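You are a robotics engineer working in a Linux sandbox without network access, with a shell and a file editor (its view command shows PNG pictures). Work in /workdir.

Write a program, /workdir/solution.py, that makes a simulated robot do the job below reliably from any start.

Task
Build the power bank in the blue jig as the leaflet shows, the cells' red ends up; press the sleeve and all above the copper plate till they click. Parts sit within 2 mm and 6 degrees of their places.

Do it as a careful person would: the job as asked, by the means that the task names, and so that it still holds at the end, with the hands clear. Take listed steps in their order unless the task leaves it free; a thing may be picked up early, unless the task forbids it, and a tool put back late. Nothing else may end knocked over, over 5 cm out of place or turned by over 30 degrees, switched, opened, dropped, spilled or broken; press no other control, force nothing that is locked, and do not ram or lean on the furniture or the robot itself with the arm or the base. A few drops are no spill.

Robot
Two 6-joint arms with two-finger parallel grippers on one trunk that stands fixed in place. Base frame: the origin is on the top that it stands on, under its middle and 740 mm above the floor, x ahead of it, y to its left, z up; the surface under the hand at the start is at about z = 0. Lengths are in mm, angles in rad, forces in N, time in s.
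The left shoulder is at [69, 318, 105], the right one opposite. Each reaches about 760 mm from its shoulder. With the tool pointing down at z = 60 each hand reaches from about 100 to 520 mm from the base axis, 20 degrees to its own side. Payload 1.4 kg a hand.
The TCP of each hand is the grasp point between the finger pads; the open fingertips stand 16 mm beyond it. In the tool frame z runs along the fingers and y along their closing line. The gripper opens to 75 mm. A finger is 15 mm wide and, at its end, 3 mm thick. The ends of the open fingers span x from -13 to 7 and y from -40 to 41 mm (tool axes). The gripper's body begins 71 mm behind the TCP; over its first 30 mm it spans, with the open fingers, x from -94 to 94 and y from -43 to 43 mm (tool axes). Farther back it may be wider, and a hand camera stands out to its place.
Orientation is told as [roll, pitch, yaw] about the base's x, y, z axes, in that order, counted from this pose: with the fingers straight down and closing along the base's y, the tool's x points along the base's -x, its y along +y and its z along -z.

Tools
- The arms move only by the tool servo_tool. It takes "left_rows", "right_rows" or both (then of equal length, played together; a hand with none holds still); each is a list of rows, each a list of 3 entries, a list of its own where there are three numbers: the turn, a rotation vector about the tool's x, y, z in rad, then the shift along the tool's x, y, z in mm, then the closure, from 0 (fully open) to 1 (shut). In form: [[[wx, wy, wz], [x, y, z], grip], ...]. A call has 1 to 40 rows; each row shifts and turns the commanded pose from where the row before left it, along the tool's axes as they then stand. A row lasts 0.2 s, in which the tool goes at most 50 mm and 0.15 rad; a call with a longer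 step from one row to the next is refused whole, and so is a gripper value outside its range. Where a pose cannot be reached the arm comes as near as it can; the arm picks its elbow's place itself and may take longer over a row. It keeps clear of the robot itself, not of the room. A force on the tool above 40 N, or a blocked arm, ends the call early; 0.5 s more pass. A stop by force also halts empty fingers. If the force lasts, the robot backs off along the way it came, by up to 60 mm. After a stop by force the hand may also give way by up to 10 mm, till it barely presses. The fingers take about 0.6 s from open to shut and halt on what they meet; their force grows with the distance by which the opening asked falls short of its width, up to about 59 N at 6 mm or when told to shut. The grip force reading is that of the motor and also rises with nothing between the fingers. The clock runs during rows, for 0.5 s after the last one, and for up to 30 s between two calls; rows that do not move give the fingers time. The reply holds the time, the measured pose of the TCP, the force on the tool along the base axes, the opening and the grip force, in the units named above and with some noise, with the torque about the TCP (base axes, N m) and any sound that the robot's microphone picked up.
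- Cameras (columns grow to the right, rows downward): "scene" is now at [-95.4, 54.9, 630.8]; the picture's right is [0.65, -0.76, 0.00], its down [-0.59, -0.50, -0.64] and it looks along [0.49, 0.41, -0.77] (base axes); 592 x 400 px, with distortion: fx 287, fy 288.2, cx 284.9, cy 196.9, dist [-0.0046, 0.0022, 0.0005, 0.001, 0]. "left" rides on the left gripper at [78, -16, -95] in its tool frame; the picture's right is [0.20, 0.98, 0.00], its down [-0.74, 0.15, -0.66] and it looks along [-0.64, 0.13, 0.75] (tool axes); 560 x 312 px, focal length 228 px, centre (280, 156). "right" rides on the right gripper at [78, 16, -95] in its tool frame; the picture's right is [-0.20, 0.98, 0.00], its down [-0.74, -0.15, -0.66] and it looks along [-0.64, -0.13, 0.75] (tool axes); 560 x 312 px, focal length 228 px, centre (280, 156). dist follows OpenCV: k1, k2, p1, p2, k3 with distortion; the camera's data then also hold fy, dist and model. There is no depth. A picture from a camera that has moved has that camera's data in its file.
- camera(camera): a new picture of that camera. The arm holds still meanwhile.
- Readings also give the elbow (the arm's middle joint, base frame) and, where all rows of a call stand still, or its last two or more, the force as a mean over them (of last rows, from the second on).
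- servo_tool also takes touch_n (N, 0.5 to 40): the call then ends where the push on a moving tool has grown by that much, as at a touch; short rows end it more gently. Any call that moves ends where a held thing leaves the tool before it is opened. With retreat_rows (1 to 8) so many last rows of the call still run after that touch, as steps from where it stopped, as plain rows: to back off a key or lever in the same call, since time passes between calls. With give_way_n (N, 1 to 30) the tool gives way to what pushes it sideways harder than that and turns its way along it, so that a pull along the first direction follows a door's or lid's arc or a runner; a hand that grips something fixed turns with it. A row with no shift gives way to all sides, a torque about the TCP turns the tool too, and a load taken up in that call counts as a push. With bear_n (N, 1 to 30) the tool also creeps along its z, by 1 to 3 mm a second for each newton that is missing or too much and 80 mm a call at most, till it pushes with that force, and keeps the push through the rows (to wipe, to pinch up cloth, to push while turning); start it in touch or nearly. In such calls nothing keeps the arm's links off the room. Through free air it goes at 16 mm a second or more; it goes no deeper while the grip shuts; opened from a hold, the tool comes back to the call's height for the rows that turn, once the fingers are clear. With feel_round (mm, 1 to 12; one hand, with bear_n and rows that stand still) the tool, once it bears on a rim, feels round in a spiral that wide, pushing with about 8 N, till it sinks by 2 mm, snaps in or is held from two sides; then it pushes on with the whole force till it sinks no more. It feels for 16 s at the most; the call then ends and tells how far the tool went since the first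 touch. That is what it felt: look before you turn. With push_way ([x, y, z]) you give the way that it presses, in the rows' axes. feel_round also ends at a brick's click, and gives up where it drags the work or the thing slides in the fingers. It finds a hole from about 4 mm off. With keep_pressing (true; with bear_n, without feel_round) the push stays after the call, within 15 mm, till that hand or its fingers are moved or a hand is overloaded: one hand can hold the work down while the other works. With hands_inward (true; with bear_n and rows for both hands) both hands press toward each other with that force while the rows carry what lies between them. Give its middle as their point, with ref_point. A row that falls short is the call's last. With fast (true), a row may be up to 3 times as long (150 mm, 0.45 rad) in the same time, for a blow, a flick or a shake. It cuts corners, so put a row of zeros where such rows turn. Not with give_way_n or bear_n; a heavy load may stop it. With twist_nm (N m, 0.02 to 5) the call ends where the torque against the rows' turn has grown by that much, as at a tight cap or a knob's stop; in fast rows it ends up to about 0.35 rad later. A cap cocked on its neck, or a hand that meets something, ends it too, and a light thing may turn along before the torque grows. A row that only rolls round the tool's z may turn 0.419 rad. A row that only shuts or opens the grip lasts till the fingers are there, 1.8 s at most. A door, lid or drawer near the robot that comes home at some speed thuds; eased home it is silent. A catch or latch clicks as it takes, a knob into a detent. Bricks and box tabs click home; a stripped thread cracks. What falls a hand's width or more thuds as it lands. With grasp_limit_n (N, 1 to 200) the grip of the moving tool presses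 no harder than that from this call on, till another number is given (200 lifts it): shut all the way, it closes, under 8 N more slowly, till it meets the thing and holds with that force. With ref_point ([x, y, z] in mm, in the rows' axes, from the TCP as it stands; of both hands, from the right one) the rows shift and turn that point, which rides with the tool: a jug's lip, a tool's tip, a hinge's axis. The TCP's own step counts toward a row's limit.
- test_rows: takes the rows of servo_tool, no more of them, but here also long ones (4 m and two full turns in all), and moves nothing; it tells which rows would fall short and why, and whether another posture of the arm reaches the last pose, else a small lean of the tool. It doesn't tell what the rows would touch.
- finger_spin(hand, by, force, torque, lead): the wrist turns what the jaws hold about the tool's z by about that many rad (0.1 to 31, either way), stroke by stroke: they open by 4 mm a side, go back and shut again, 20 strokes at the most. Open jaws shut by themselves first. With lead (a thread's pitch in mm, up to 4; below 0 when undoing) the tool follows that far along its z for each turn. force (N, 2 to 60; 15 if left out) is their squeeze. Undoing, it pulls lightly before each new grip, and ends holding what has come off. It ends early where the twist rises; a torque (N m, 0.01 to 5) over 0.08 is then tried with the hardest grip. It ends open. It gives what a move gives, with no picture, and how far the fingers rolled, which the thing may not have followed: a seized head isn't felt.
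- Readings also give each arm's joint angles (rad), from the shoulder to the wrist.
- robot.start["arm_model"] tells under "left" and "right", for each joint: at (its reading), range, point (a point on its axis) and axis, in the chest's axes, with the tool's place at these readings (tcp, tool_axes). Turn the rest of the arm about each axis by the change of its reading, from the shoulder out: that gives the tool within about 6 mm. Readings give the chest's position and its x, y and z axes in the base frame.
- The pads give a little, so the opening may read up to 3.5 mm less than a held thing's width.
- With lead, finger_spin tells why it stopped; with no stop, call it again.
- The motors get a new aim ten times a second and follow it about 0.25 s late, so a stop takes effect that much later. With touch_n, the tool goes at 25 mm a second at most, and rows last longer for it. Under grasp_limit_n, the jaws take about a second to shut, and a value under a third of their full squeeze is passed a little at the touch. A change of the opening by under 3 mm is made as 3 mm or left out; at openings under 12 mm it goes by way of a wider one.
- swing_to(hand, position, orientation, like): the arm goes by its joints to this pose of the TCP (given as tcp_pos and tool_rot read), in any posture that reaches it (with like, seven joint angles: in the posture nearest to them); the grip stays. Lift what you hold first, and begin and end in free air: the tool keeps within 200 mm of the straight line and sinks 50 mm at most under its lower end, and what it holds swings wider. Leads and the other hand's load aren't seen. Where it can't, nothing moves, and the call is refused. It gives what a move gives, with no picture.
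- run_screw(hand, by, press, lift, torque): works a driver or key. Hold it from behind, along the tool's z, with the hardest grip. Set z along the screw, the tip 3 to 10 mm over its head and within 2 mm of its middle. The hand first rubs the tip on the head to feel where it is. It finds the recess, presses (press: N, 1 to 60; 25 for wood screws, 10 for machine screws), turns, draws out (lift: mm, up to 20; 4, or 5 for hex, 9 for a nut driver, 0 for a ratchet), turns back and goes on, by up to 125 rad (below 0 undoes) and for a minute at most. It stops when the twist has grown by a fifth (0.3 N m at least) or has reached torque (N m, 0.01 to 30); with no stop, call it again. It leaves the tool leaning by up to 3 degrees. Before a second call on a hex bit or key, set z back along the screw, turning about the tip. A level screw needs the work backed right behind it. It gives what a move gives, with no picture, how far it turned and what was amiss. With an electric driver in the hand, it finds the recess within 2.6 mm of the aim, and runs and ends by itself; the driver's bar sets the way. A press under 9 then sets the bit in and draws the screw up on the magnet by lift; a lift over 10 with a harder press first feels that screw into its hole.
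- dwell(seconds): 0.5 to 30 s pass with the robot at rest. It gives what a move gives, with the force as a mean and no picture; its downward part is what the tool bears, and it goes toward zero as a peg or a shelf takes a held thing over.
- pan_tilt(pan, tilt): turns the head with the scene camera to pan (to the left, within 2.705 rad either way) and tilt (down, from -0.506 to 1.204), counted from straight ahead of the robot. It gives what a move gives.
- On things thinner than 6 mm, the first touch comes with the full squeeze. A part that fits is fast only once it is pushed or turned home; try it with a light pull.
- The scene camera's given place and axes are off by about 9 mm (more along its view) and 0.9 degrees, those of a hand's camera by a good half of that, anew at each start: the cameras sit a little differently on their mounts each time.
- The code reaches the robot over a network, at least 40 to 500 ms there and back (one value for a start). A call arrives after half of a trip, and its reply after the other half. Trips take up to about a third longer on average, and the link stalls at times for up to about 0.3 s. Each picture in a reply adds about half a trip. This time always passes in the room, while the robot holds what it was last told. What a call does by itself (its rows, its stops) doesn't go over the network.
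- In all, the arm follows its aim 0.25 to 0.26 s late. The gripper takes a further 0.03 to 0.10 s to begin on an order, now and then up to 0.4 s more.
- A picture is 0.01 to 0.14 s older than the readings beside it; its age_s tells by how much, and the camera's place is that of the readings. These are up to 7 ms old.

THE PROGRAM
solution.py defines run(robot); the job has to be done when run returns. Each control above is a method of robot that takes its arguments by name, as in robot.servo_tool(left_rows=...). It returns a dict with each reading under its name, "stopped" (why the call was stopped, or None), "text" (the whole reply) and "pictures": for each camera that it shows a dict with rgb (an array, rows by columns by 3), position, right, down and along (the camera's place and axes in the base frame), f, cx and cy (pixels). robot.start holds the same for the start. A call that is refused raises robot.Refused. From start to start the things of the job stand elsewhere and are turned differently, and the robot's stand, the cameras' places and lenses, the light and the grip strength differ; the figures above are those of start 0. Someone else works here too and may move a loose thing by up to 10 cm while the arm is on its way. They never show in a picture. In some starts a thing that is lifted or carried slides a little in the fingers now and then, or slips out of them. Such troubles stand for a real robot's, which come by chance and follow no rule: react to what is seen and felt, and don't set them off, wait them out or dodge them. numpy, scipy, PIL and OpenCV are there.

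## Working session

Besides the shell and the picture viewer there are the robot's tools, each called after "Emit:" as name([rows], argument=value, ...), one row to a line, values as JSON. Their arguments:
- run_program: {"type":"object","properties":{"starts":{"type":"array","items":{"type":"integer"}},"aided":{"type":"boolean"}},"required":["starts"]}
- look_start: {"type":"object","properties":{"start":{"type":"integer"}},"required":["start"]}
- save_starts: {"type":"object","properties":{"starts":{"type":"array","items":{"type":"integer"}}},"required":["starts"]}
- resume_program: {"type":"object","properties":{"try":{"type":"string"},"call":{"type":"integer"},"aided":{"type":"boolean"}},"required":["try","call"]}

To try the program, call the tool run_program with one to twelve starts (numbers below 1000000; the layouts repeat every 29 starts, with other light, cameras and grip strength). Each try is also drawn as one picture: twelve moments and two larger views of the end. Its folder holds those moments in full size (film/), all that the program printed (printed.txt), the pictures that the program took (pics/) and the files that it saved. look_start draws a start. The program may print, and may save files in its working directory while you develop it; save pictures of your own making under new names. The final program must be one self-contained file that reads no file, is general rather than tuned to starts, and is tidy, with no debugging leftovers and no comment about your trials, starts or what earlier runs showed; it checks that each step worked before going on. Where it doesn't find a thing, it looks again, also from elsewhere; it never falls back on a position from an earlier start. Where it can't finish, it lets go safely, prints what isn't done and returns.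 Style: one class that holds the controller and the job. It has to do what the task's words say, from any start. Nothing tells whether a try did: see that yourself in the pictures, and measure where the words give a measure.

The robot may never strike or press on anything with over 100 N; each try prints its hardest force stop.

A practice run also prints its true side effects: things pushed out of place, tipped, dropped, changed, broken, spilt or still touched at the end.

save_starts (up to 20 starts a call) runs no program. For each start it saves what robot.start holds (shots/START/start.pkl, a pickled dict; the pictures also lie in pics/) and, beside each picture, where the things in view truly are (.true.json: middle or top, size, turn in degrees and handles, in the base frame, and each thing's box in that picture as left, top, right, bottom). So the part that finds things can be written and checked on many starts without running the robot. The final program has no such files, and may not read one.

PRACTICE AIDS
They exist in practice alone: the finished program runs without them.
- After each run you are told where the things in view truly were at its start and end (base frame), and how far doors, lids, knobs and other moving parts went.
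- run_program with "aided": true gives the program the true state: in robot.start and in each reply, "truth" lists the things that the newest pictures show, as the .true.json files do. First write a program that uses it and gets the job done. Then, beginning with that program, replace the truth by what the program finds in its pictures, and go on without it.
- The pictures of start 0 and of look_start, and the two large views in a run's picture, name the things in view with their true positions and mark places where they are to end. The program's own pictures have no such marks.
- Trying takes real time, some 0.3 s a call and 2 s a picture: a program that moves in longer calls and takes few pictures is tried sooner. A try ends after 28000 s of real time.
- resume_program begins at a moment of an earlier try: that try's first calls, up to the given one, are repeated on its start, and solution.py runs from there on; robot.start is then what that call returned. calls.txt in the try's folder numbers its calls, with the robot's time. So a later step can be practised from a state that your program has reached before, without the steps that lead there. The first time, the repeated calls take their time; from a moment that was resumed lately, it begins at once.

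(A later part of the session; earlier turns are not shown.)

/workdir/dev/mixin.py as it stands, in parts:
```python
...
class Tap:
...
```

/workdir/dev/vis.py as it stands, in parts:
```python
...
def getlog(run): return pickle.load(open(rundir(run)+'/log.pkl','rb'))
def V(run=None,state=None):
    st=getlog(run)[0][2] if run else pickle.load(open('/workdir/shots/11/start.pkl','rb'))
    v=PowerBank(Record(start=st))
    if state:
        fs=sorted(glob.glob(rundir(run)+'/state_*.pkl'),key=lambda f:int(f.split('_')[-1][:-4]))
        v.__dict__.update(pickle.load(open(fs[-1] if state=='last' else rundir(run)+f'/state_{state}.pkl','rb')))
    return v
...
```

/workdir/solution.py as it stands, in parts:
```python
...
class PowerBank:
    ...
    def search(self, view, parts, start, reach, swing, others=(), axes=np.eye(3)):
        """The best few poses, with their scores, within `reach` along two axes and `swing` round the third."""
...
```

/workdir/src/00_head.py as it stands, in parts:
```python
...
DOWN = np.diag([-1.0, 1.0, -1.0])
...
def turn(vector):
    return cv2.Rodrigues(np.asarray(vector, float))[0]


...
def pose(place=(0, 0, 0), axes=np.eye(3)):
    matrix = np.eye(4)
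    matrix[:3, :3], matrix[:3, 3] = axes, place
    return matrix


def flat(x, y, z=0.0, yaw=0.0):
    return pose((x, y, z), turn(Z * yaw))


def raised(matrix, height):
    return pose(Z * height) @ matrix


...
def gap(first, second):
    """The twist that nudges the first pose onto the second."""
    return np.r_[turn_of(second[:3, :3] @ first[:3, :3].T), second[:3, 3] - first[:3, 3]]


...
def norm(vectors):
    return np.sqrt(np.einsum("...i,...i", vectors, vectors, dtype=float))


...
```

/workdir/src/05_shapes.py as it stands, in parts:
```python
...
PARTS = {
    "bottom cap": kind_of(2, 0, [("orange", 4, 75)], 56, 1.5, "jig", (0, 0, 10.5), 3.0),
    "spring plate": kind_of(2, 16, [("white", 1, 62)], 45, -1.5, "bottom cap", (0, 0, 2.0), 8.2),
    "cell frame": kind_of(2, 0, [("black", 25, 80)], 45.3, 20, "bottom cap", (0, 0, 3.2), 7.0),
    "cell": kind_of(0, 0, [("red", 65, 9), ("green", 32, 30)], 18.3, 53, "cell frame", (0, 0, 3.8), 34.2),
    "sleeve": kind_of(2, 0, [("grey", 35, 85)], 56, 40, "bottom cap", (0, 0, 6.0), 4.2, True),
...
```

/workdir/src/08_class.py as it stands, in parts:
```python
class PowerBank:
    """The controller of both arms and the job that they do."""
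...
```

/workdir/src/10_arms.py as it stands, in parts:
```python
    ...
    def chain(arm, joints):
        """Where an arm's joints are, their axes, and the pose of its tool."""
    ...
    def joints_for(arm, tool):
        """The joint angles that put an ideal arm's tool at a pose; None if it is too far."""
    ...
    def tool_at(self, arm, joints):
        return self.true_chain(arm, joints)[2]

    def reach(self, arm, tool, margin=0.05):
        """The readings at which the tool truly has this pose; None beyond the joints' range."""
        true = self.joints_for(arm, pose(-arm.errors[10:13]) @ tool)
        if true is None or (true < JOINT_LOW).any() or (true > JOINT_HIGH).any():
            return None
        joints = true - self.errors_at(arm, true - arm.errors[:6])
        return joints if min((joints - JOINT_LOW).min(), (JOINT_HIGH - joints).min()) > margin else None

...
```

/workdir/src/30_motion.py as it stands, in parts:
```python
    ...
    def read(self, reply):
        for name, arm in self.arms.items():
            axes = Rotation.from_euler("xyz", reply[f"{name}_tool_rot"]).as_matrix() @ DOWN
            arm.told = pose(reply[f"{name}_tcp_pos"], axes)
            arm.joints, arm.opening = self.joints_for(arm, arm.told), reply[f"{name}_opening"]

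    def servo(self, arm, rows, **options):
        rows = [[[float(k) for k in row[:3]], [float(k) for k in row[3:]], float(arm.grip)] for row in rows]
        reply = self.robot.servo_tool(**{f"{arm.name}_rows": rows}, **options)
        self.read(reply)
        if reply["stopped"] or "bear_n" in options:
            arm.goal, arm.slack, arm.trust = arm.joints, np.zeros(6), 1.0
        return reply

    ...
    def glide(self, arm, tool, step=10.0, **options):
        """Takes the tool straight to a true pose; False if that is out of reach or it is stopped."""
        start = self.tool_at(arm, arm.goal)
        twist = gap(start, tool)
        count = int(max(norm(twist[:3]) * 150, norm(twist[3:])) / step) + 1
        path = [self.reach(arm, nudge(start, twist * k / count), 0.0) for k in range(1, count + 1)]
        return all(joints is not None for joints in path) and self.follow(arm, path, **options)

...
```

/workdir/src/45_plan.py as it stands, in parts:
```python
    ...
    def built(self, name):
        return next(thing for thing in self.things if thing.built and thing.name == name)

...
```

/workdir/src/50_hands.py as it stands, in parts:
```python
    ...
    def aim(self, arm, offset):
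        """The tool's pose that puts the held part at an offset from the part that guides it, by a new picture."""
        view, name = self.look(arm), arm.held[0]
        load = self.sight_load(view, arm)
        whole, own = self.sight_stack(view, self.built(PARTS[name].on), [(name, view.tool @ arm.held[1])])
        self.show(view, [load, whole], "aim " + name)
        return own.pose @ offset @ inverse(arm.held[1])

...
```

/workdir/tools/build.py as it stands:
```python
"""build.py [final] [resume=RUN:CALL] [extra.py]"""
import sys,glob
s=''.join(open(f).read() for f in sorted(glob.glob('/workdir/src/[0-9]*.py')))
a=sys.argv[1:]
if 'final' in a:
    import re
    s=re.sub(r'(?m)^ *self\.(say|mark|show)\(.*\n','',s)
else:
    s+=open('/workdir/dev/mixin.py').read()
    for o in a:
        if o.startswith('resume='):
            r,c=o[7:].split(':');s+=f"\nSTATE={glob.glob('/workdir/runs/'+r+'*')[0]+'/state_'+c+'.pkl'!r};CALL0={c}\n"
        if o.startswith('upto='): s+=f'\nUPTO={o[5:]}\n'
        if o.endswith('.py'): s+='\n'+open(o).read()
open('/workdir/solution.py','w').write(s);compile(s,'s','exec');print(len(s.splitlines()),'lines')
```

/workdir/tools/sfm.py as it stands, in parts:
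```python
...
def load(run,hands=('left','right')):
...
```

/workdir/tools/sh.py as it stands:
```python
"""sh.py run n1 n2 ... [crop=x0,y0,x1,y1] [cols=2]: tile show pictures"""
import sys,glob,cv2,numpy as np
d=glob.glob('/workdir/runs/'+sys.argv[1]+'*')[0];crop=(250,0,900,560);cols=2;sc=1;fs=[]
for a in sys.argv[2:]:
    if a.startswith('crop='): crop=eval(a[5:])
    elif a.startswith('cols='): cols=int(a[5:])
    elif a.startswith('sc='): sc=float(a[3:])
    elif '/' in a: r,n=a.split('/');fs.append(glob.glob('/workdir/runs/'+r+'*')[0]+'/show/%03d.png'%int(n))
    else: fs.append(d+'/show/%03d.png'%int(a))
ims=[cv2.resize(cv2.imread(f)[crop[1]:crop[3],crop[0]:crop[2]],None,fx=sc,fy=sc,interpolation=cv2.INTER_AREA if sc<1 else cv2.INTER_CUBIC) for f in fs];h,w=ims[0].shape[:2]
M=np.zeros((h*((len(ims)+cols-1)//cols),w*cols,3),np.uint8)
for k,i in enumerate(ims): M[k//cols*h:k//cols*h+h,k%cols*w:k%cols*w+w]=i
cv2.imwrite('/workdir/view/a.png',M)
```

View /workdir/view/a.png

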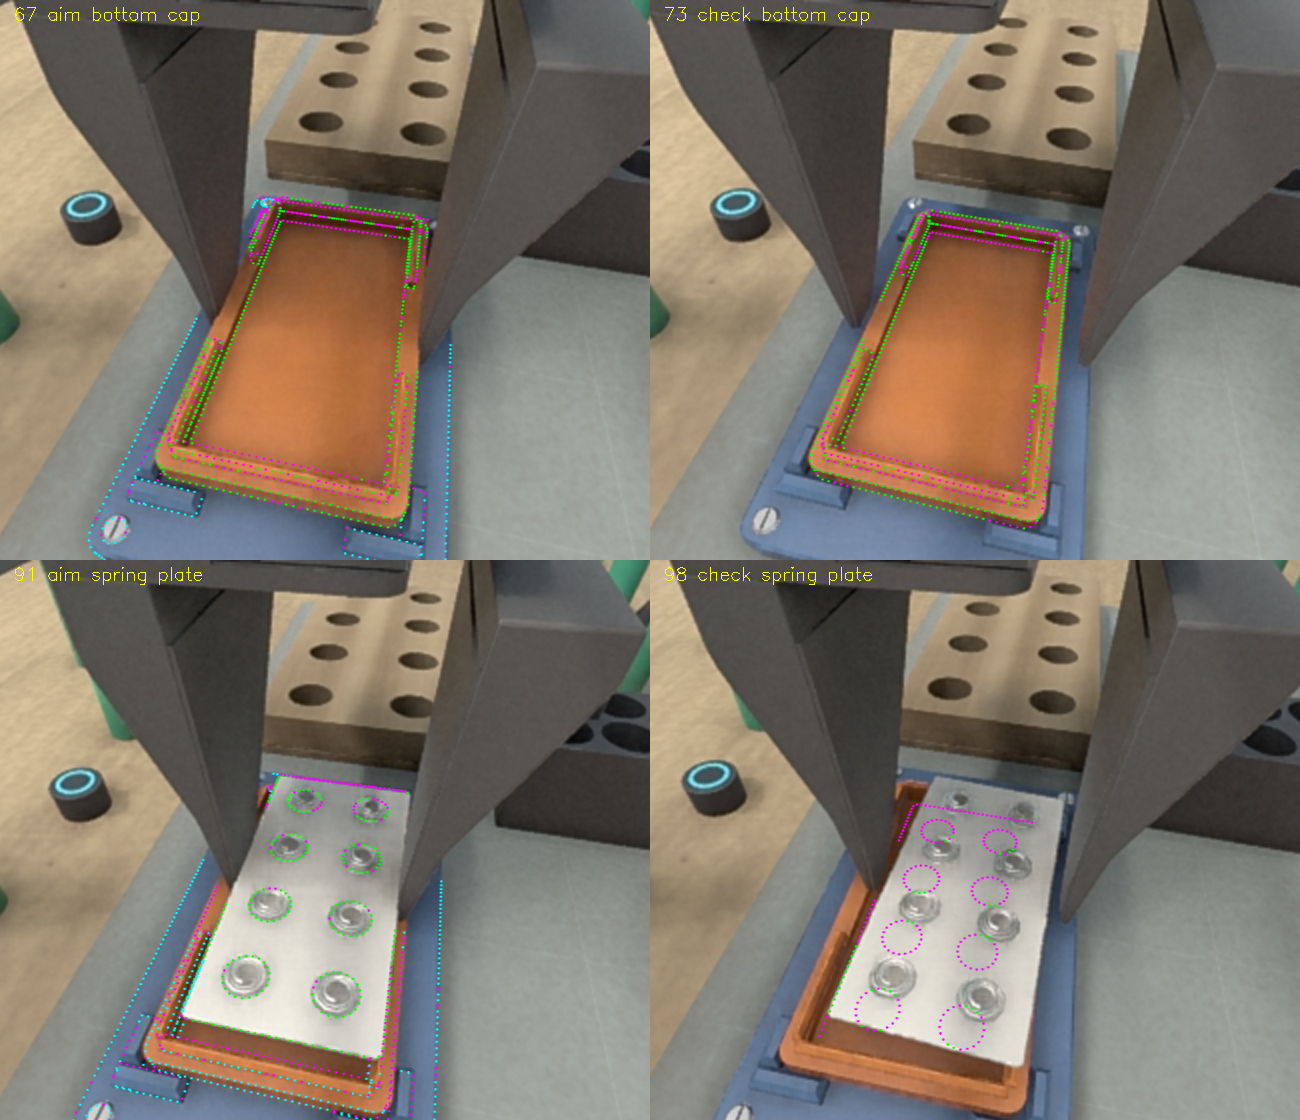

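```bash
cd /workdir && cat > tools/cmd.py <<'E'
"""cmd.py run first last: commanded minus measured joints"""
import sys;A=sys.argv[1:];sys.argv=['x']
exec(open('/workdir/dev/vis.py').read())
def track(run):
    L=getlog(run);v=V(run);cmd={h:a.told.copy() for h,a in v.arms.items()};out=[]
    for k,(n,kw,r) in enumerate(L):
        if n!='servo_tool': continue
        h='left' if 'left_rows' in kw else 'right';a=v.arms[h];Q=[v.joints_for(a,cmd[h])]
        for w,s,g in kw[h+'_rows']:
            cmd[h]=cmd[h]@pose(s,turn(w));Q.append(v.joints_for(a,cmd[h]))
        q0=a.joints.copy();v.read(r)
        reset=bool(r['stopped'] or 'bear_n' in kw)
        out.append(Record(k=k,h=h,Q=np.array(Q),q0=q0,q=a.joints.copy(),r=r,kw=kw,reset=reset,cmd=cmd[h].copy(),told=a.told.copy()))
        if reset: cmd[h]=a.told.copy()
    return v,out
if A and A[0][0]=='0':
  v,O=track(A[0])
  for o in O:
    if int(A[1])<=o.k<=int(A[2]): print(o.k,o.h[0],len(o.Q)-1,'dcmd',np.degrees(o.Q[-1]-o.Q[0]).round(1),'last',np.degrees(o.Q[-1]-o.Q[-2]).round(1),'lag',np.degrees(o.Q[-1]-o.q),'mm',gap(o.told,o.cmd)[3:].round(1),'R'*o.reset)
E
python tools/cmd.py 013_start29 48 139
```

```text
48 l 19 dcmd [ 62.5  -9.6  13.6  14.4 -15.2 -29.4] last [-0.  -0.3  1.7 -1.9  0.   0. ] lag [-0.24 -0.21  0.4  -0.6  -0.25 -0.48] mm [ 1.7  0.7 -0.3] 
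50 l 31 dcmd [-58.1 -14.6  19.3 -19.7   6.7 158.3] last [-1.3 -0.3  0.4 -0.4  0.1  3.4] lag [-0.17 -0.52  0.27 -0.29  0.45  0.08] mm [-1.5  2.3  2.7] 
53 l 1 dcmd [0. 0. 0. 0. 0. 0.] last [0. 0. 0. 0. 0. 0.] lag [-0.2  -0.43  0.18 -0.18  0.37  0.08] mm [-1.5  2.3  2.4] 
54 l 8 dcmd [  6.8  -7.8  16.1  12.1  -3.2 -28.8] last [-0.   0.4  1.9 -2.5 -0.  -0. ] lag [-0.06 -0.03  0.31 -0.56 -0.05 -0.14] mm [ 0.7  0.6 -1.2] 
56 l 6 dcmd [  0.1   2.7  11.4 -14.1   0.1   0.3] last [-0.   0.8  1.9 -2.6 -0.   0. ] lag [-0.19  0.77 -0.34 -0.06 -0.12  0.02] mm [ 0.9  1.3 -2.6] 
58 l 3 dcmd [-0.   1.3  1.8 -2.7  0.   0.2] last [ 0.   0.3  0.7 -1.  -0.   0. ] lag [ 0.03  0.72 -0.24  0.04  0.09  0.34] mm [ 0.4  0.2 -2.9] 
59 l 3 dcmd [ 0.   0.9  0.9 -1.6  0.   0.1] last [-0.   0.2  0.4 -0.6 -0.   0. ] lag [-0.12  0.54  0.11 -0.42  0.05  0.05] mm [ 0.   0.9 -3.4] 
60 l 1 dcmd [0. 0. 0. 0. 0. 0.] last [0. 0. 0. 0. 0. 0.] lag [-0.18  0.23  0.02 -0.34  0.06 -0.02] mm [ 0.4  1.5 -1.4] 
61 l 8 dcmd [  0.2  -4.6 -14.8  19.4  -0.    0.5] last [ 0.  -0.  -0.4  0.4  0.   0. ] lag [ 0.01 -0.53 -0.16  0.1   0.06  0.28] mm [0.5 0.3 3.5] 
62 l 7 dcmd [-12.2 -18.8  20.8  -2.2   0.1 -15.3] last [ 0.   0.4  1.7 -1.8 -0.  -0. ] lag [-0.08  0.52 -0.17 -0.08 -0.02  0.27] mm [ 0.9  0.9 -1.2] 
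64 l 7 dcmd [ -0.    4.1  12.6 -16.8  -0.4  -0.3] last [-0.  1.  2. -3. -0.  0.] lag [-0.22  0.47 -0.17 -0.06 -0.35 -0.14] mm [ 0.6  0.4 -0.9] 
66 l 1 dcmd [ 0.1 -1.1  0.4 -0.2 -0.2  0.5] last [ 0.1 -1.1  0.4 -0.2 -0.2  0.5] lag [-0.06 -0.18 -0.1   0.02 -0.33  0.26] mm [ 1.3 -0.1  1.3] 
68 l 4 dcmd [-0.2  1.   1.5 -2.3 -0.1 -0.9] last [-0.   0.2  0.4 -0.6 -0.  -0.1] lag [-0.12  0.71  0.58 -1.2  -0.27 -0.26] mm [ 0.5  0.2 -5. ] 
69 l 2 dcmd [0. 0. 0. 0. 0. 0.] last [0. 0. 0. 0. 0. 0.] lag [ 0.01  0.81  0.39 -1.    0.1   0.09] mm [ 0.5  0.7 -4.8] R
71 l 1 dcmd [0. 0. 0. 0. 0. 0.] last [0. 0. 0. 0. 0. 0.] lag [-0.04  0.51 -0.29  0.88  0.47 -0.65] mm [-3.5 -0.5 -0.9] 
72 l 2 dcmd [ 0.1 -2.4 -3.2  4.3 -0.7  0.9] last [ 0.  -0.6 -1.3  1.9  0.   0. ] lag [ 0.11 -1.14 -2.6   3.01  0.06  0.25] mm [ 2.9  1.8 15. ] 
74 l 1 dcmd [0. 0. 0. 0. 0. 0.] last [0. 0. 0. 0. 0. 0.] lag [ 0.05 -1.09 -2.62  3.05 -0.04  0.14] mm [ 2.8  1.7 15. ] 
75 l 40 dcmd [  58.1   -8.7   -7.6   18.7    1.6 -119.3] last [ 1.7 -0.2  0.1  0.1  0.  -3.4] lag [-0.26 -0.43 -2.61  2.96 -0.03 -0.48] mm [-0.5  1.2 12.9] 
76 l 3 dcmd [ 1.7  0.2  1.9 -2.2  0.  -3.4] last [ 0.   0.3  1.7 -2.3  0.   0. ] lag [-0.04 -0.27 -2.69  2.78  0.06 -0.21] mm [ 0.8  0.1 12.7] 
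78 l 5 dcmd [  0.1   2.7   8.2 -10.6  -0.    0.2] last [ 0.   0.7  2.2 -3.   0.   0. ] lag [-0.   -0.4  -2.13  2.62  0.17  0.04] mm [ 0.9  0.2 10.6] 
80 l 3 dcmd [-0.   1.   2.3 -3.2  0.   0.1] last [ 0.   0.4  0.8 -1.2  0.   0. ] lag [-0.13 -0.73 -2.24  2.92  0.12 -0.01] mm [ 1.2  0.4 11.9] 
81 l 3 dcmd [-0.1  0.4  1.5 -1.9  0.   0. ] last [ 0.   0.2  0.4 -0.7  0.   0. ] lag [-0.24 -1.21 -2.13  3.26  0.16 -0.11] mm [ 0.5  1.3 13. ] 
82 l 1 dcmd [0. 0. 0. 0. 0. 0.] last [0. 0. 0. 0. 0. 0.] lag [-0.2  -1.18 -2.15  3.25  0.16 -0.24] mm [ 0.7  1.1 13. ] 
83 l 6 dcmd [  0.1  -3.5 -14.3  17.5  -0.2   0.5] last [-0.  -0.3 -2.5  2.8 -0.  -0. ] lag [-0.14 -0.57 -3.12  3.11  0.03  0.16] mm [ 0.8  0.3 15.6] 
84 l 40 dcmd [-60.3   7.7  -6.1  -1.6  -0.1 121.9] last [-0.   0.1  2.  -1.7 -0.  -0. ] lag [-0.17  0.06 -2.71  2.8  -0.06  0.28] mm [ 0.4  0.8 11.7] 
86 l 6 dcmd [ -0.    3.8  11.9 -15.5  -0.2  -0.6] last [-0.   1.   2.  -2.9 -0.  -0. ] lag [-0.12 -0.75 -1.98  2.77 -0.29 -0.22] mm [ 0.5  0.1 11.4] 
88 l 1 dcmd [ 0.8 -0.9  0.7 -0.1  0.5  0.3] last [ 0.8 -0.9  0.7 -0.1  0.5  0.3] lag [ 0.04 -1.17 -1.5   2.61 -0.29 -0.22] mm [-0.4 -1.5 11.1] 
90 l 1 dcmd [ 0.  -0.5  0.4 -0.  -0.3 -0.6] last [ 0.  -0.5  0.4 -0.  -0.3 -0.6] lag [ 0.12 -1.14 -1.63  3.2  -0.35 -0.21] mm [-1.5 -3.  11.6] 
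92 l 1 dcmd [-0.   0.   0.1  0.1 -0.1 -0.3] last [-0.   0.   0.1  0.1 -0.1 -0.3] lag [ 0.04 -0.88 -1.81  3.4  -0.41 -0.61] mm [-2.  -3.  11.4] 
93 l 3 dcmd [-0.   0.9  0.9 -1.5 -0.1 -0.1] last [-0.   0.2  0.3 -0.5 -0.  -0. ] lag [ 0.23 -0.1  -0.91  2.19 -0.44 -0.44] mm [-2.  -4.2  4.7] 
94 l 2 dcmd [0. 0. 0. 0. 0. 0.] last [0. 0. 0. 0. 0. 0.] lag [ 1.22 -0.57 -1.01  2.58  1.28  1.3 ] mm [-2. -4.  6.] R
96 l 1 dcmd [0. 0. 0. 0. 0. 0.] last [0. 0. 0. 0. 0. 0.] lag [ 0.19  0.04 -0.37  1.67  0.7   0.2 ] mm [-4.5 -2.3  1.2] 
97 l 2 dcmd [-0.4 -1.9 -2.5  2.9 -0.9 -0.4] last [ 0.  -0.5 -0.9  1.4  0.   0. ] lag [-0.13 -1.68 -2.08  2.73 -0.63 -0.32] mm [ 2.3  0.5 15.5] 
99 l 1 dcmd [0. 0. 0. 0. 0. 0.] last [0. 0. 0. 0. 0. 0.] lag [-0.14 -1.72 -1.56  2.91 -0.65 -0.54] mm [-0.7 -1.9 13.7] 
100 l 18 dcmd [ 10.8  29.1 -49.3  22.5   2.4 -79.4] last [-0.  -0.1  2.2 -2.2  0.  -0. ] lag [ 0.06 -0.81 -2.2   1.87 -1.16 -0.62] mm [ 2.9 -2.2 13.8] 
102 l 5 dcmd [-0.   1.8  6.7 -9.3 -0.7 -0.3] last [-0.   0.5  2.  -2.5 -0.  -0. ] lag [ 0.07 -1.02 -1.95  1.96 -1.46 -0.07] mm [ 3.9 -3.1 14.1] 
104 l 3 dcmd [-0.3  0.4  2.3 -2.9 -0.3  0.2] last [-0.1  0.2  0.7 -1.   0.   0. ] lag [ 0.06 -1.05 -1.9   1.67 -1.32  0.04] mm [ 5.1 -2.  13.9] 
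105 l 3 dcmd [ 0.1  0.3  1.3 -1.7 -0.1  0.1] last [-0.   0.2  0.4 -0.5  0.  -0. ] lag [-0.15 -1.42 -1.32  1.29 -1.42  0.07] mm [ 4.  -1.4 13.7] 
106 l 1 dcmd [0. 0. 0. 0. 0. 0.] last [0. 0. 0. 0. 0. 0.] lag [-0.02 -1.45 -1.88  1.88 -1.3  -0.09] mm [ 4.7 -1.4 16.4] 
107 l 8 dcmd [ -0.1  -1.7 -16.9  19.1   0.2  -0.2] last [ 0.   0.  -0.7  0.6  0.   0. ] lag [-0.09 -0.83 -3.31  2.59 -1.11  0.02] mm [ 2.3 -1.7 18.5] 
108 l 20 dcmd [ -9.  -33.6  40.1  -7.6  -0.7  82.9] last [-0.   0.2  1.7 -1.8 -0.  -0. ] lag [-0.75 -1.08 -1.82  1.55 -1.4  -0.34] mm [ 1.2 -0.1 12.8] 
110 l 6 dcmd [ -1.    3.6  11.8 -14.8  -0.1  -1.8] last [-0.   0.8  2.  -2.9 -0.  -0. ] lag [ 0.04 -1.14 -1.72  1.97 -1.47 -0.23] mm [ 4.  -2.3 12.6] 
112 l 1 dcmd [ 0.7 -1.5  1.   0.1 -0.1  0.6] last [ 0.7 -1.5  1.   0.1 -0.1  0.6] lag [ 0.13 -1.68 -1.61  1.96 -1.49 -0.16] mm [ 4.1 -2.8 14.1] 
114 l 1 dcmd [ 0.7 -0.1  0.3 -0.1 -0.   0.5] last [ 0.7 -0.1  0.3 -0.1 -0.   0.5] lag [-0.01 -1.67 -1.51  1.9  -1.68 -0.39] mm [ 3.7 -3.  13.7] 
116 l 1 dcmd [-0.4 -0.  -0.   0.1 -0.  -0.9] last [-0.4 -0.  -0.   0.1 -0.  -0.9] lag [-0.06 -1.68 -1.54  2.   -1.52 -0.42] mm [ 3.1 -2.6 13.8] 
117 l 5 dcmd [-0.   1.3  2.  -2.9 -0.  -0. ] last [-0.   0.2  0.4 -0.6 -0.  -0. ] lag [-0.07 -0.45  0.24 -0.62 -1.53 -0.28] mm [ 3.7 -2.2  1.5] 
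118 l 2 dcmd [0. 0. 0. 0. 0. 0.] last [0. 0. 0. 0. 0. 0.] lag [ 0.98 -0.99  0.14 -0.41 -0.22  1.37] mm [ 4.9 -2.8  3.2] R
120 l 1 dcmd [0. 0. 0. 0. 0. 0.] last [0. 0. 0. 0. 0. 0.] lag [-0.05 -1.44 -0.59  2.15 -0.26 -0.05] mm [-3.  -3.2  8.5] 
121 l 6 dcmd [  0.6  -3.  -11.9  14.6   0.5   0.6] last [ 0.1 -0.3 -1.9  2.2  0.   0.1] lag [ 0.04 -1.57 -1.94  3.09 -0.56 -0.38] mm [-2.5 -4.1 15. ] 
123 l 1 dcmd [0. 0. 0. 0. 0. 0.] last [0. 0. 0. 0. 0. 0.] lag [-0.05 -1.24 -1.99  3.06 -1.01 -0.58] mm [-1.8 -4.6 14.2] 
124 l 7 dcmd [-15.2 -28.1  19.4   2.3   6.4  -7.1] last [-0.1 -0.   1.7 -2.1 -0.  -0.1] lag [-1.64 -1.07 -2.18  3.23 -1.19 -1.74] mm [-4.5 -4.  11.8] 
126 l 5 dcmd [-2.6  1.8  3.9 -5.3 -0.8 -2.1] last [-0.1  0.3  1.  -1.2 -0.  -0.1] lag [-1.74 -0.6  -2.21  3.29 -1.5  -1.68] mm [-3.3 -3.6 11.2] 
127 l 3 dcmd [-0.4  0.5  1.5 -1.8 -0.3 -0.2] last [-0.   0.1  0.6 -0.7 -0.  -0. ] lag [-0.99 -0.94 -2.09  3.38 -1.36 -1.57] mm [-2.2 -4.8 11.4] 
128 l 1 dcmd [0. 0. 0. 0. 0. 0.] last [0. 0. 0. 0. 0. 0.] lag [-1.18 -0.96 -2.19  3.45 -1.41 -1.37] mm [-2.2 -4.4 11.9] 
129 l 8 dcmd [  1.1   0.5 -19.7  19.2   0.5   1.1] last [ 0.   0.1 -0.4  0.3  0.   0. ] lag [-1.5  -0.01 -3.2   3.29 -1.1  -1.65] mm [-3.7 -3.5 13.8] 
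130 l 14 dcmd [ 29.6  17.7 -12.4  -7.   -6.2 -38.5] last [ 2.4  1.5 -0.9 -0.7 -0.5 -3.2] lag [-0.3  -0.58 -2.98  3.24 -1.42 -0.88] mm [-2.7 -4.  14.9] 
132 l 4 dcmd [ 1.6  0.1  8.  -7.9  0.6  2. ] last [-0.1  0.1  2.6 -2.7 -0.  -0.1] lag [-0.22 -0.83 -2.24  2.5  -1.04 -0.4 ] mm [-1.  -2.6 12.7] 
134 l 1 dcmd [ 0.4  0.8  0.3 -0.3  0.2  0.1] last [ 0.4  0.8  0.3 -0.3  0.2  0.1] lag [-0.17 -0.27 -2.04  2.16 -1.06 -0.45] mm [-0.  -2.4  9.9] 
136 l 1 dcmd [-0.1  0.4 -0.4 -0.1  0.  -0.1] last [-0.1  0.4 -0.4 -0.1  0.  -0.1] lag [-0.31 -0.22 -2.15  1.86 -1.06 -0.57] mm [ 1.3 -1.  10.2] 
138 l 1 dcmd [-0.   0.2  0.1 -0.2 -0.   0. ] last [-0.   0.2  0.1 -0.2 -0.   0. ] lag [-0.32  0.01 -2.1   1.72 -1.07 -0.47] mm [ 1.8 -0.9  9.2] 
139 l 16 dcmd [-0.1  1.5  8.3 -9.4  0.  -0.1] last [-0.   0.1  0.5 -0.6 -0.  -0. ] lag [ 0.13  2.24  3.6  -5.58 -0.99 -0.16] mm [  8.    0.2 -23.6] 
```

```bash
cd /workdir && cat > tools/z.py <<'E'
"""z.py run:pic:x0,y0,x1,y1 ... [sc=6] [cols=2] : zoom raw pictures (coords as in show pictures /2, rotated)"""
import sys,glob,cv2,numpy as np
sc=6;cols=2;ims=[];gam=.65
for a in sys.argv[1:]:
    if a.startswith('sc='): sc=float(a[3:])
    if a.startswith('cols='): cols=int(a[5:])
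    if a.startswith('g='): gam=float(a[2:])
for a in sys.argv[1:]:
    if ':' not in a: continue
    r,n,b=a.split(':');b=eval(b);f=[x for x in glob.glob(glob.glob('/workdir/runs/'+r+'*')[0]+'/pics/%03d_*.png'%int(n))][0]
    im=cv2.imread(f)
    if 'scene' not in f: im=im[::-1,::-1]
    im=(255*np.clip(im[b[1]:b[3],b[0]:b[2]]/235,0,1)**gam).astype(np.uint8);ims.append(cv2.resize(im,None,fx=sc,fy=sc,interpolation=cv2.INTER_CUBIC))
w=max(i.shape[1] for i in ims);h=max(i.shape[0] for i in ims)
M=np.zeros((h*((len(ims)+cols-1)//cols),w*cols,3),np.uint8)
for k,i in enumerate(ims): M[k//cols*h:k//cols*h+i.shape[0],k%cols*w:k%cols*w+i.shape[1]]=i
cv2.imwrite('/workdir/view/a.png',M)
E
python tools/z.py 013_start29:73:160,180,370,300 013_start29:133:170,120,380,290 cols=1 sc=5
```

```text
Traceback (most recent call last):
  File "/workdir/tools/z.py", line 10, in <module>
    r,n,b=a.split(':');b=eval(b);f=[x for x in glob.glob(glob.glob('/workdir/runs/'+r+'*')[0]+'/pics/%03d_*.png'%int(n))][0]
                                   ~~~~~~~~~~~~~~~~~~~~~~~~~~~~~~~~~~~~~~~~~~~~~~~~~~~~~~~~~~~~~~~~~~~~~~~~~~~~~~~~~~~~~~^^^
IndexError: list index out of range
```

View /workdir/view/a.png

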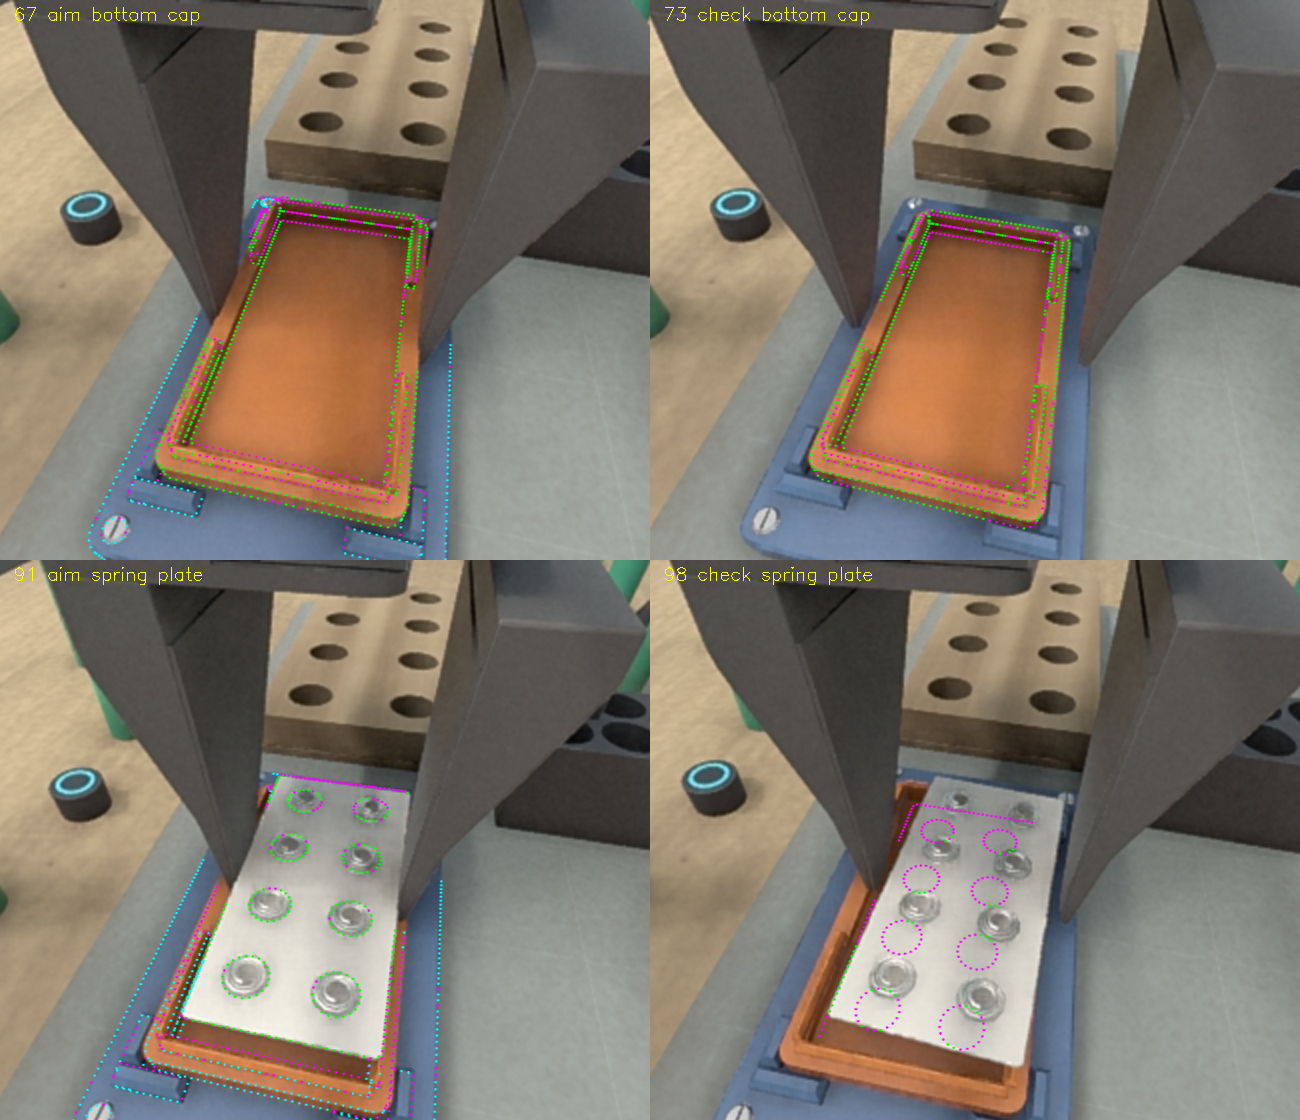

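```bash
cd /workdir && python - <<'E'
s=open('tools/z.py').read()
s=s.replace("sc=6;cols=2","import os,pickle,re,functools\nif os.path.exists('/workdir/view/a.png'): os.remove('/workdir/view/a.png')\n@functools.cache\ndef log(r):\n    d=glob.glob('/workdir/runs/'+r+'*')[0];m=re.search(r'CALL0=(\\d+)',open(d+'/solution.py').read());return pickle.load(open(d+'/log.pkl','rb')),int(m.group(1)) if m else 0\nsc=6;cols=2",1)
i=s.index(";f=[x for");j=s.index("    if 'scene' not in f")
s=s[:i]+";L,o=log(r);(f,p),=L[int(n)-o][2]['pictures'].items();im=np.asarray(p['rgb'])[...,::-1]\n"+s[j:]
open('tools/z.py','w').write(s)
s=open('tools/sh.py').read()
s=s.replace("d=glob","import os\nif os.path.exists('/workdir/view/a.png'): os.remove('/workdir/view/a.png')\nd=glob",1)
open('tools/sh.py','w').write(s)
E
python tools/z.py 013_start29:73:160,190,370,300 013_start29:133:170,150,380,280 cols=1 sc=5
```

```text
(no output)
```

View /workdir/view/a.png

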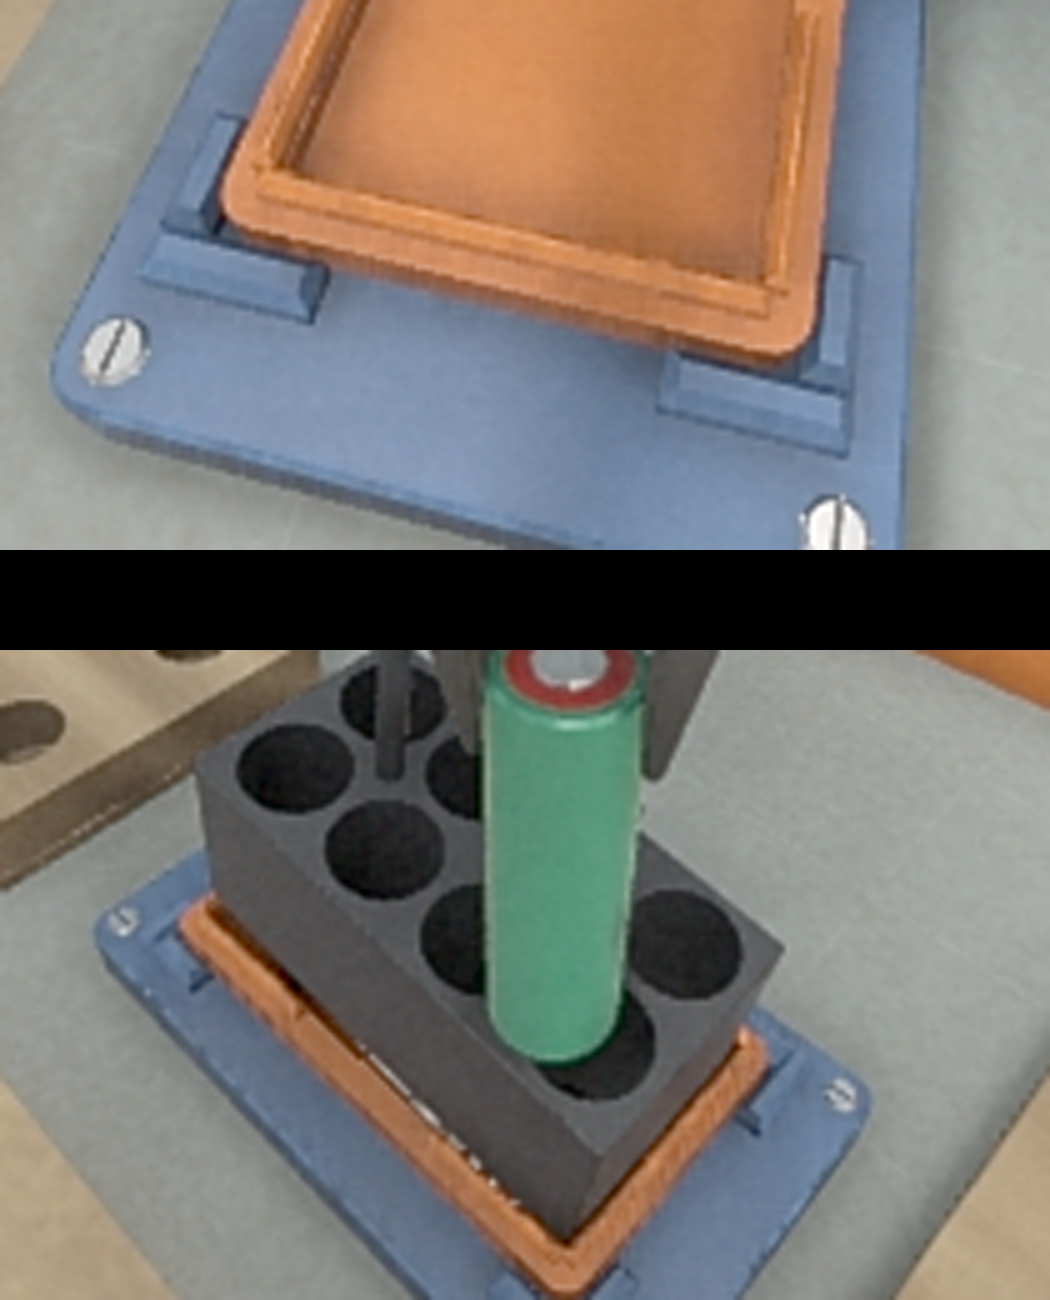

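```bash
cd /workdir && cat > dev/e1.py <<'E'
D=np.array([57.3,57.3,57.3,1,1,1])
def build(self):
    arm=self.busy;name=arm.held[0];part=PARTS[name];sup=self.built(part.on)
    now=self.tool_at(arm,arm.joints)@arm.held[1]
    offset=min((pose(part.seat)@flat(0,0,0,k*np.pi) for k in (0,1)),key=lambda o:norm(gap(sup.pose@o,now)[:3]))
    rng=np.random.default_rng(1);at=lambda:self.tool_at(arm,arm.joints)
    tool=self.aim(arm,offset);say=self.say
    for k in range(16):
        off=rng.uniform(-1.5,1.5,2)*(k>2);t=pose((*off,0))@tool
        self.glide(arm,raised(t,part.entry+8),learn=False);self.glide(arm,raised(t,part.entry+2.5),3,learn=False)
        self.say=lambda *a:None;seen=self.aim(arm,offset);self.say=say
        a=gap(seen,at());lag=gap(at(),self.tool_at(arm,arm.goal))
        self.glide(arm,raised(t,-1),2.5,learn=False);b=gap(seen,at());F=self.robot.log[-1][2][arm.name+'_force']
        say('T',k,'off',off,'tool',(gap(tool,seen)*D)[2:],'lag',lag[3:],'hover',(a*D)[2:],'down',(b*D)[2:],F)
    self.glide(arm,raised(tool,part.entry+8),learn=False)
    for width in (5,8,12):
      for off in ((2,0.5),(-1,-2)):
        t=pose((*off,0))@tool
        self.glide(arm,raised(t,part.entry+8),learn=False);self.glide(arm,raised(t,part.entry),3,learn=False);a=gap(tool,at());c0=self.robot.log[-1][2]['clock']
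        r=self.servo(arm,np.zeros((2,6)),bear_n=8,feel_round=width);say('F',width,off,(a*D)[2:],(gap(tool,at())*D)[2:],r['clock']-c0)
        r=self.robot.test_rows(**{arm.name+'_rows':[[[0,0,0],[0,0,-20],1]]});say(r['text'][:400])
        r=self.servo(arm,np.array([[0,0,0,0,0,-5.]]*5));say(' up25',(gap(tool,at())*D))
        q=self.reach(arm,raised(tool,part.entry+14));T=self.chain(arm,q)[2]
        try:
            r=self.robot.swing_to(hand=arm.name,position=T[:3,3].tolist(),orientation=Rotation.from_matrix(T[:3,:3]@DOWN).as_euler('xyz').tolist(),like=np.insert(q,2,0).tolist());self.read(r)
            say(' swing',np.degrees(q-arm.joints),gap(arm.told,T)[3:],r['clock']-c0,r['stopped'])
            arm.goal=q;arm.sag=np.zeros(6);arm.slack=np.zeros(6)
        except self.robot.Refused as e: say('REF',e)
    for n in (3,6,10):
        t=pose((3,0,0))@tool
        self.glide(arm,raised(t,part.entry+30),learn=False);self.glide(arm,raised(t,part.entry+20),learn=False)
        self.glide(arm,raised(t,-10),2.5,learn=False,touch_n=n);say('touch',n,gap(tool,at())*D)
        self.servo(arm,np.array([[0,0,0,0,0,-5.]]*2));say(' up10',(gap(tool,at())*D))
PowerBank.build=build
E
python tools/build.py resume=013_start31:137 dev/e1.py
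```

```text
1758 lines
```

Emit:
resume_program(try="013_start31", call=137)

```text
start 31: the program crashed; ended at 296 s after 0 calls; force stops 0; side effects: pw frame is still touched; picture: runs/014_start31/film.png
truly, at the start (base frame, mm): bottom cap middle [337.0, 18.0, 5.0], turned -94.0 degrees; spring plate middle [242.0, -183.0, 18.0], turned -84.0 degrees; cell frame middle [357.0, 307.0, 38.0], turned 88.0 degrees; round cell middle [347.0, 193.0, 33.0], turned 12.0 degrees; round cell middle [139.0, -66.0, 33.0], turned -118.0 degrees; round cell middle [98.0, 138.0, 33.0], turned 143.0 degrees; round cell middle [167.0, 326.0, 33.0], turned -171.0 degrees; round cell middle [427.0, 268.0, 33.0], turned -83.0 degrees; round cell middle [390.0, 166.0, 33.0], turned -14.0 degrees; round cell middle [349.0, 147.0, 33.0], turned -80.0 degrees; round cell middle [190.0, -36.0, 33.0], turned 170.0 degrees; copper contact plate middle [319.0, -175.0, 21.0], turned -84.0 degrees; outer sleeve middle [460.0, 175.0, 33.0], turned -90.0 degrees; charging board middle [397.0, -167.0, 21.0], turned -84.0 degrees; charge indicator middle [171.0, -191.0, 6.0], turned 48.0 degrees; torch module middle [330.0, -83.0, 6.0], turned -32.0 degrees
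truly, at the end (base frame, mm): bottom cap middle [260.0, 10.0, 17.0], turned -90.0 degrees; cell frame middle [259.0, 10.0, 61.0], turned -90.0 degrees; round cell middle [347.0, 193.0, 33.0], turned 12.0 degrees; round cell middle [139.0, -66.0, 33.0], turned -118.0 degrees; round cell middle [98.0, 138.0, 33.0], turned 143.0 degrees; round cell middle [427.0, 268.0, 33.0], turned -83.0 degrees; round cell middle [390.0, 166.0, 33.0], turned -14.0 degrees; round cell middle [349.0, 147.0, 33.0], turned -80.0 degrees; round cell middle [190.0, -36.0, 33.0], turned 170.0 degrees; copper contact plate middle [319.0, -175.0, 21.0], turned -84.0 degrees; outer sleeve middle [460.0, 175.0, 33.0], turned -90.0 degrees; charging board middle [397.0, -167.0, 21.0], turned -84.0 degrees; charge indicator middle [171.0, -191.0, 6.0], turned 48.0 degrees; top cap middle [443.0, -18.0, 13.0], turned -98.0 degrees; port cover middle [405.0, -262.0, 20.0], turned -84.0 degrees; cell holder middle [260.0, 195.0, 10.0], turned -90.0 degrees
Traceback (most recent call last):
  File "solution.py", line 1714, in run
    T0 = time.time(); tap = Tap(robot); job = PowerBank(tap)
                                              ~~~~~~~~~^^^^^
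  File "solution.py", line 246, in __init__
    arm.mount = inverse(arm.told) @ self.view_of(name, robot.start["pictures"][name]).told
                                                       ~~~~~~~~~~~~~~~~~~~~~~~^^^^^^
KeyError: 'left'
```

```bash
cd /workdir && python - <<'E'
p='dev/mixin.py'; s=open(p).read()
s=s.replace("tap = Tap(robot); job = PowerBank(tap)","tap = Tap(robot)\n    if globals().get('STATE'): tap.start = pickle.load(open('/workdir/shots/11/start.pkl', 'rb'))\n    job = PowerBank(tap)")
open(p,'w').write(s)
p='dev/vis.py'; s=open(p).read()
s=s.replace("    v=PowerBank(Record(start=st))","    if len(st.get('pictures') or {})<3: st=pickle.load(open('/workdir/shots/11/start.pkl','rb'))\n    v=PowerBank(Record(start=st))")
open(p,'w').write(s)
E
python tools/build.py resume=013_start31:137 dev/e1.py
```

```text
1760 lines
```

Emit:
resume_program(try="013_start31", call=137)

```text
start 31: the program crashed; ended at 502 s after 114 calls; force stops 0; side effects: pw frame is still touched; picture: runs/015_start31/film.png
truly, at the start (base frame, mm): bottom cap middle [337.0, 18.0, 5.0], turned -94.0 degrees; spring plate middle [242.0, -183.0, 18.0], turned -84.0 degrees; cell frame middle [357.0, 307.0, 38.0], turned 88.0 degrees; round cell middle [347.0, 193.0, 33.0], turned 12.0 degrees; round cell middle [139.0, -66.0, 33.0], turned -118.0 degrees; round cell middle [98.0, 138.0, 33.0], turned 143.0 degrees; round cell middle [167.0, 326.0, 33.0], turned -171.0 degrees; round cell middle [427.0, 268.0, 33.0], turned -83.0 degrees; round cell middle [390.0, 166.0, 33.0], turned -14.0 degrees; round cell middle [349.0, 147.0, 33.0], turned -80.0 degrees; round cell middle [190.0, -36.0, 33.0], turned 170.0 degrees; copper contact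 plate middle [319.0, -175.0, 21.0], turned -84.0 degrees; outer sleeve middle [460.0, 175.0, 33.0], turned -90.0 degrees; charging board middle [397.0, -167.0, 21.0], turned -84.0 degrees; charge indicator middle [171.0, -191.0, 6.0], turned 48.0 degrees; torch module middle [330.0, -83.0, 6.0], turned -32.0 degrees
truly, at the end (base frame, mm): bottom cap middle [260.0, 10.0, 17.0], turned -90.0 degrees; spring plate middle [260.0, 9.0, 17.0], turned -90.0 degrees; cell frame middle [264.0, 8.0, 70.0], turned -90.0 degrees; round cell middle [347.0, 193.0, 33.0], turned 12.0 degrees; round cell middle [139.0, -66.0, 33.0], turned -118.0 degrees; round cell middle [98.0, 138.0, 33.0], turned 143.0 degrees; round cell middle [390.0, 166.0, 33.0], turned -14.0 degrees; round cell middle [349.0, 147.0, 33.0], turned -80.0 degrees; round cell middle [190.0, -36.0, 33.0], turned 170.0 degrees; copper contact plate middle [319.0, -175.0, 21.0], turned -84.0 degrees; outer sleeve middle [460.0, 175.0, 33.0], turned -90.0 degrees; charging board middle [397.0, -167.0, 21.0], turned -84.0 degrees; charge indicator middle [171.0, -191.0, 6.0], turned 48.0 degrees; button cap middle [465.0, -150.0, 5.0], turned -135.0 degrees; top cap middle [443.0, -18.0, 13.0], turned -98.0 degrees; port cover middle [405.0, -262.0, 20.0], turned -84.0 degrees
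Traceback (most recent call last):
  File "solution.py", line 1723, in run
    job.mark('end'); pickle.dump(tap.log, open('log.pkl', 'wb'))
    ~~~~~~~~^^^^^^^
  File "solution.py", line 1701, in _mark
    pickle.dump(d, open('state_%d.pkl' % self.robot.n, 'wb')); self.say('== MARK', self.robot.n, tag, 'cpu %.0f' % time.process_time(), 'wall %.0f' % (time.time() - T0))
    ~~~~~~~~~~~^^^^^^^^^^^^^^^^^^^^^^^^^^^^^^^^^^^^^^^^^^^^^^
_pickle.PicklingError: Can't pickle <class '<run_path>.PowerBank'>: import of module '<run_path>' failed
```

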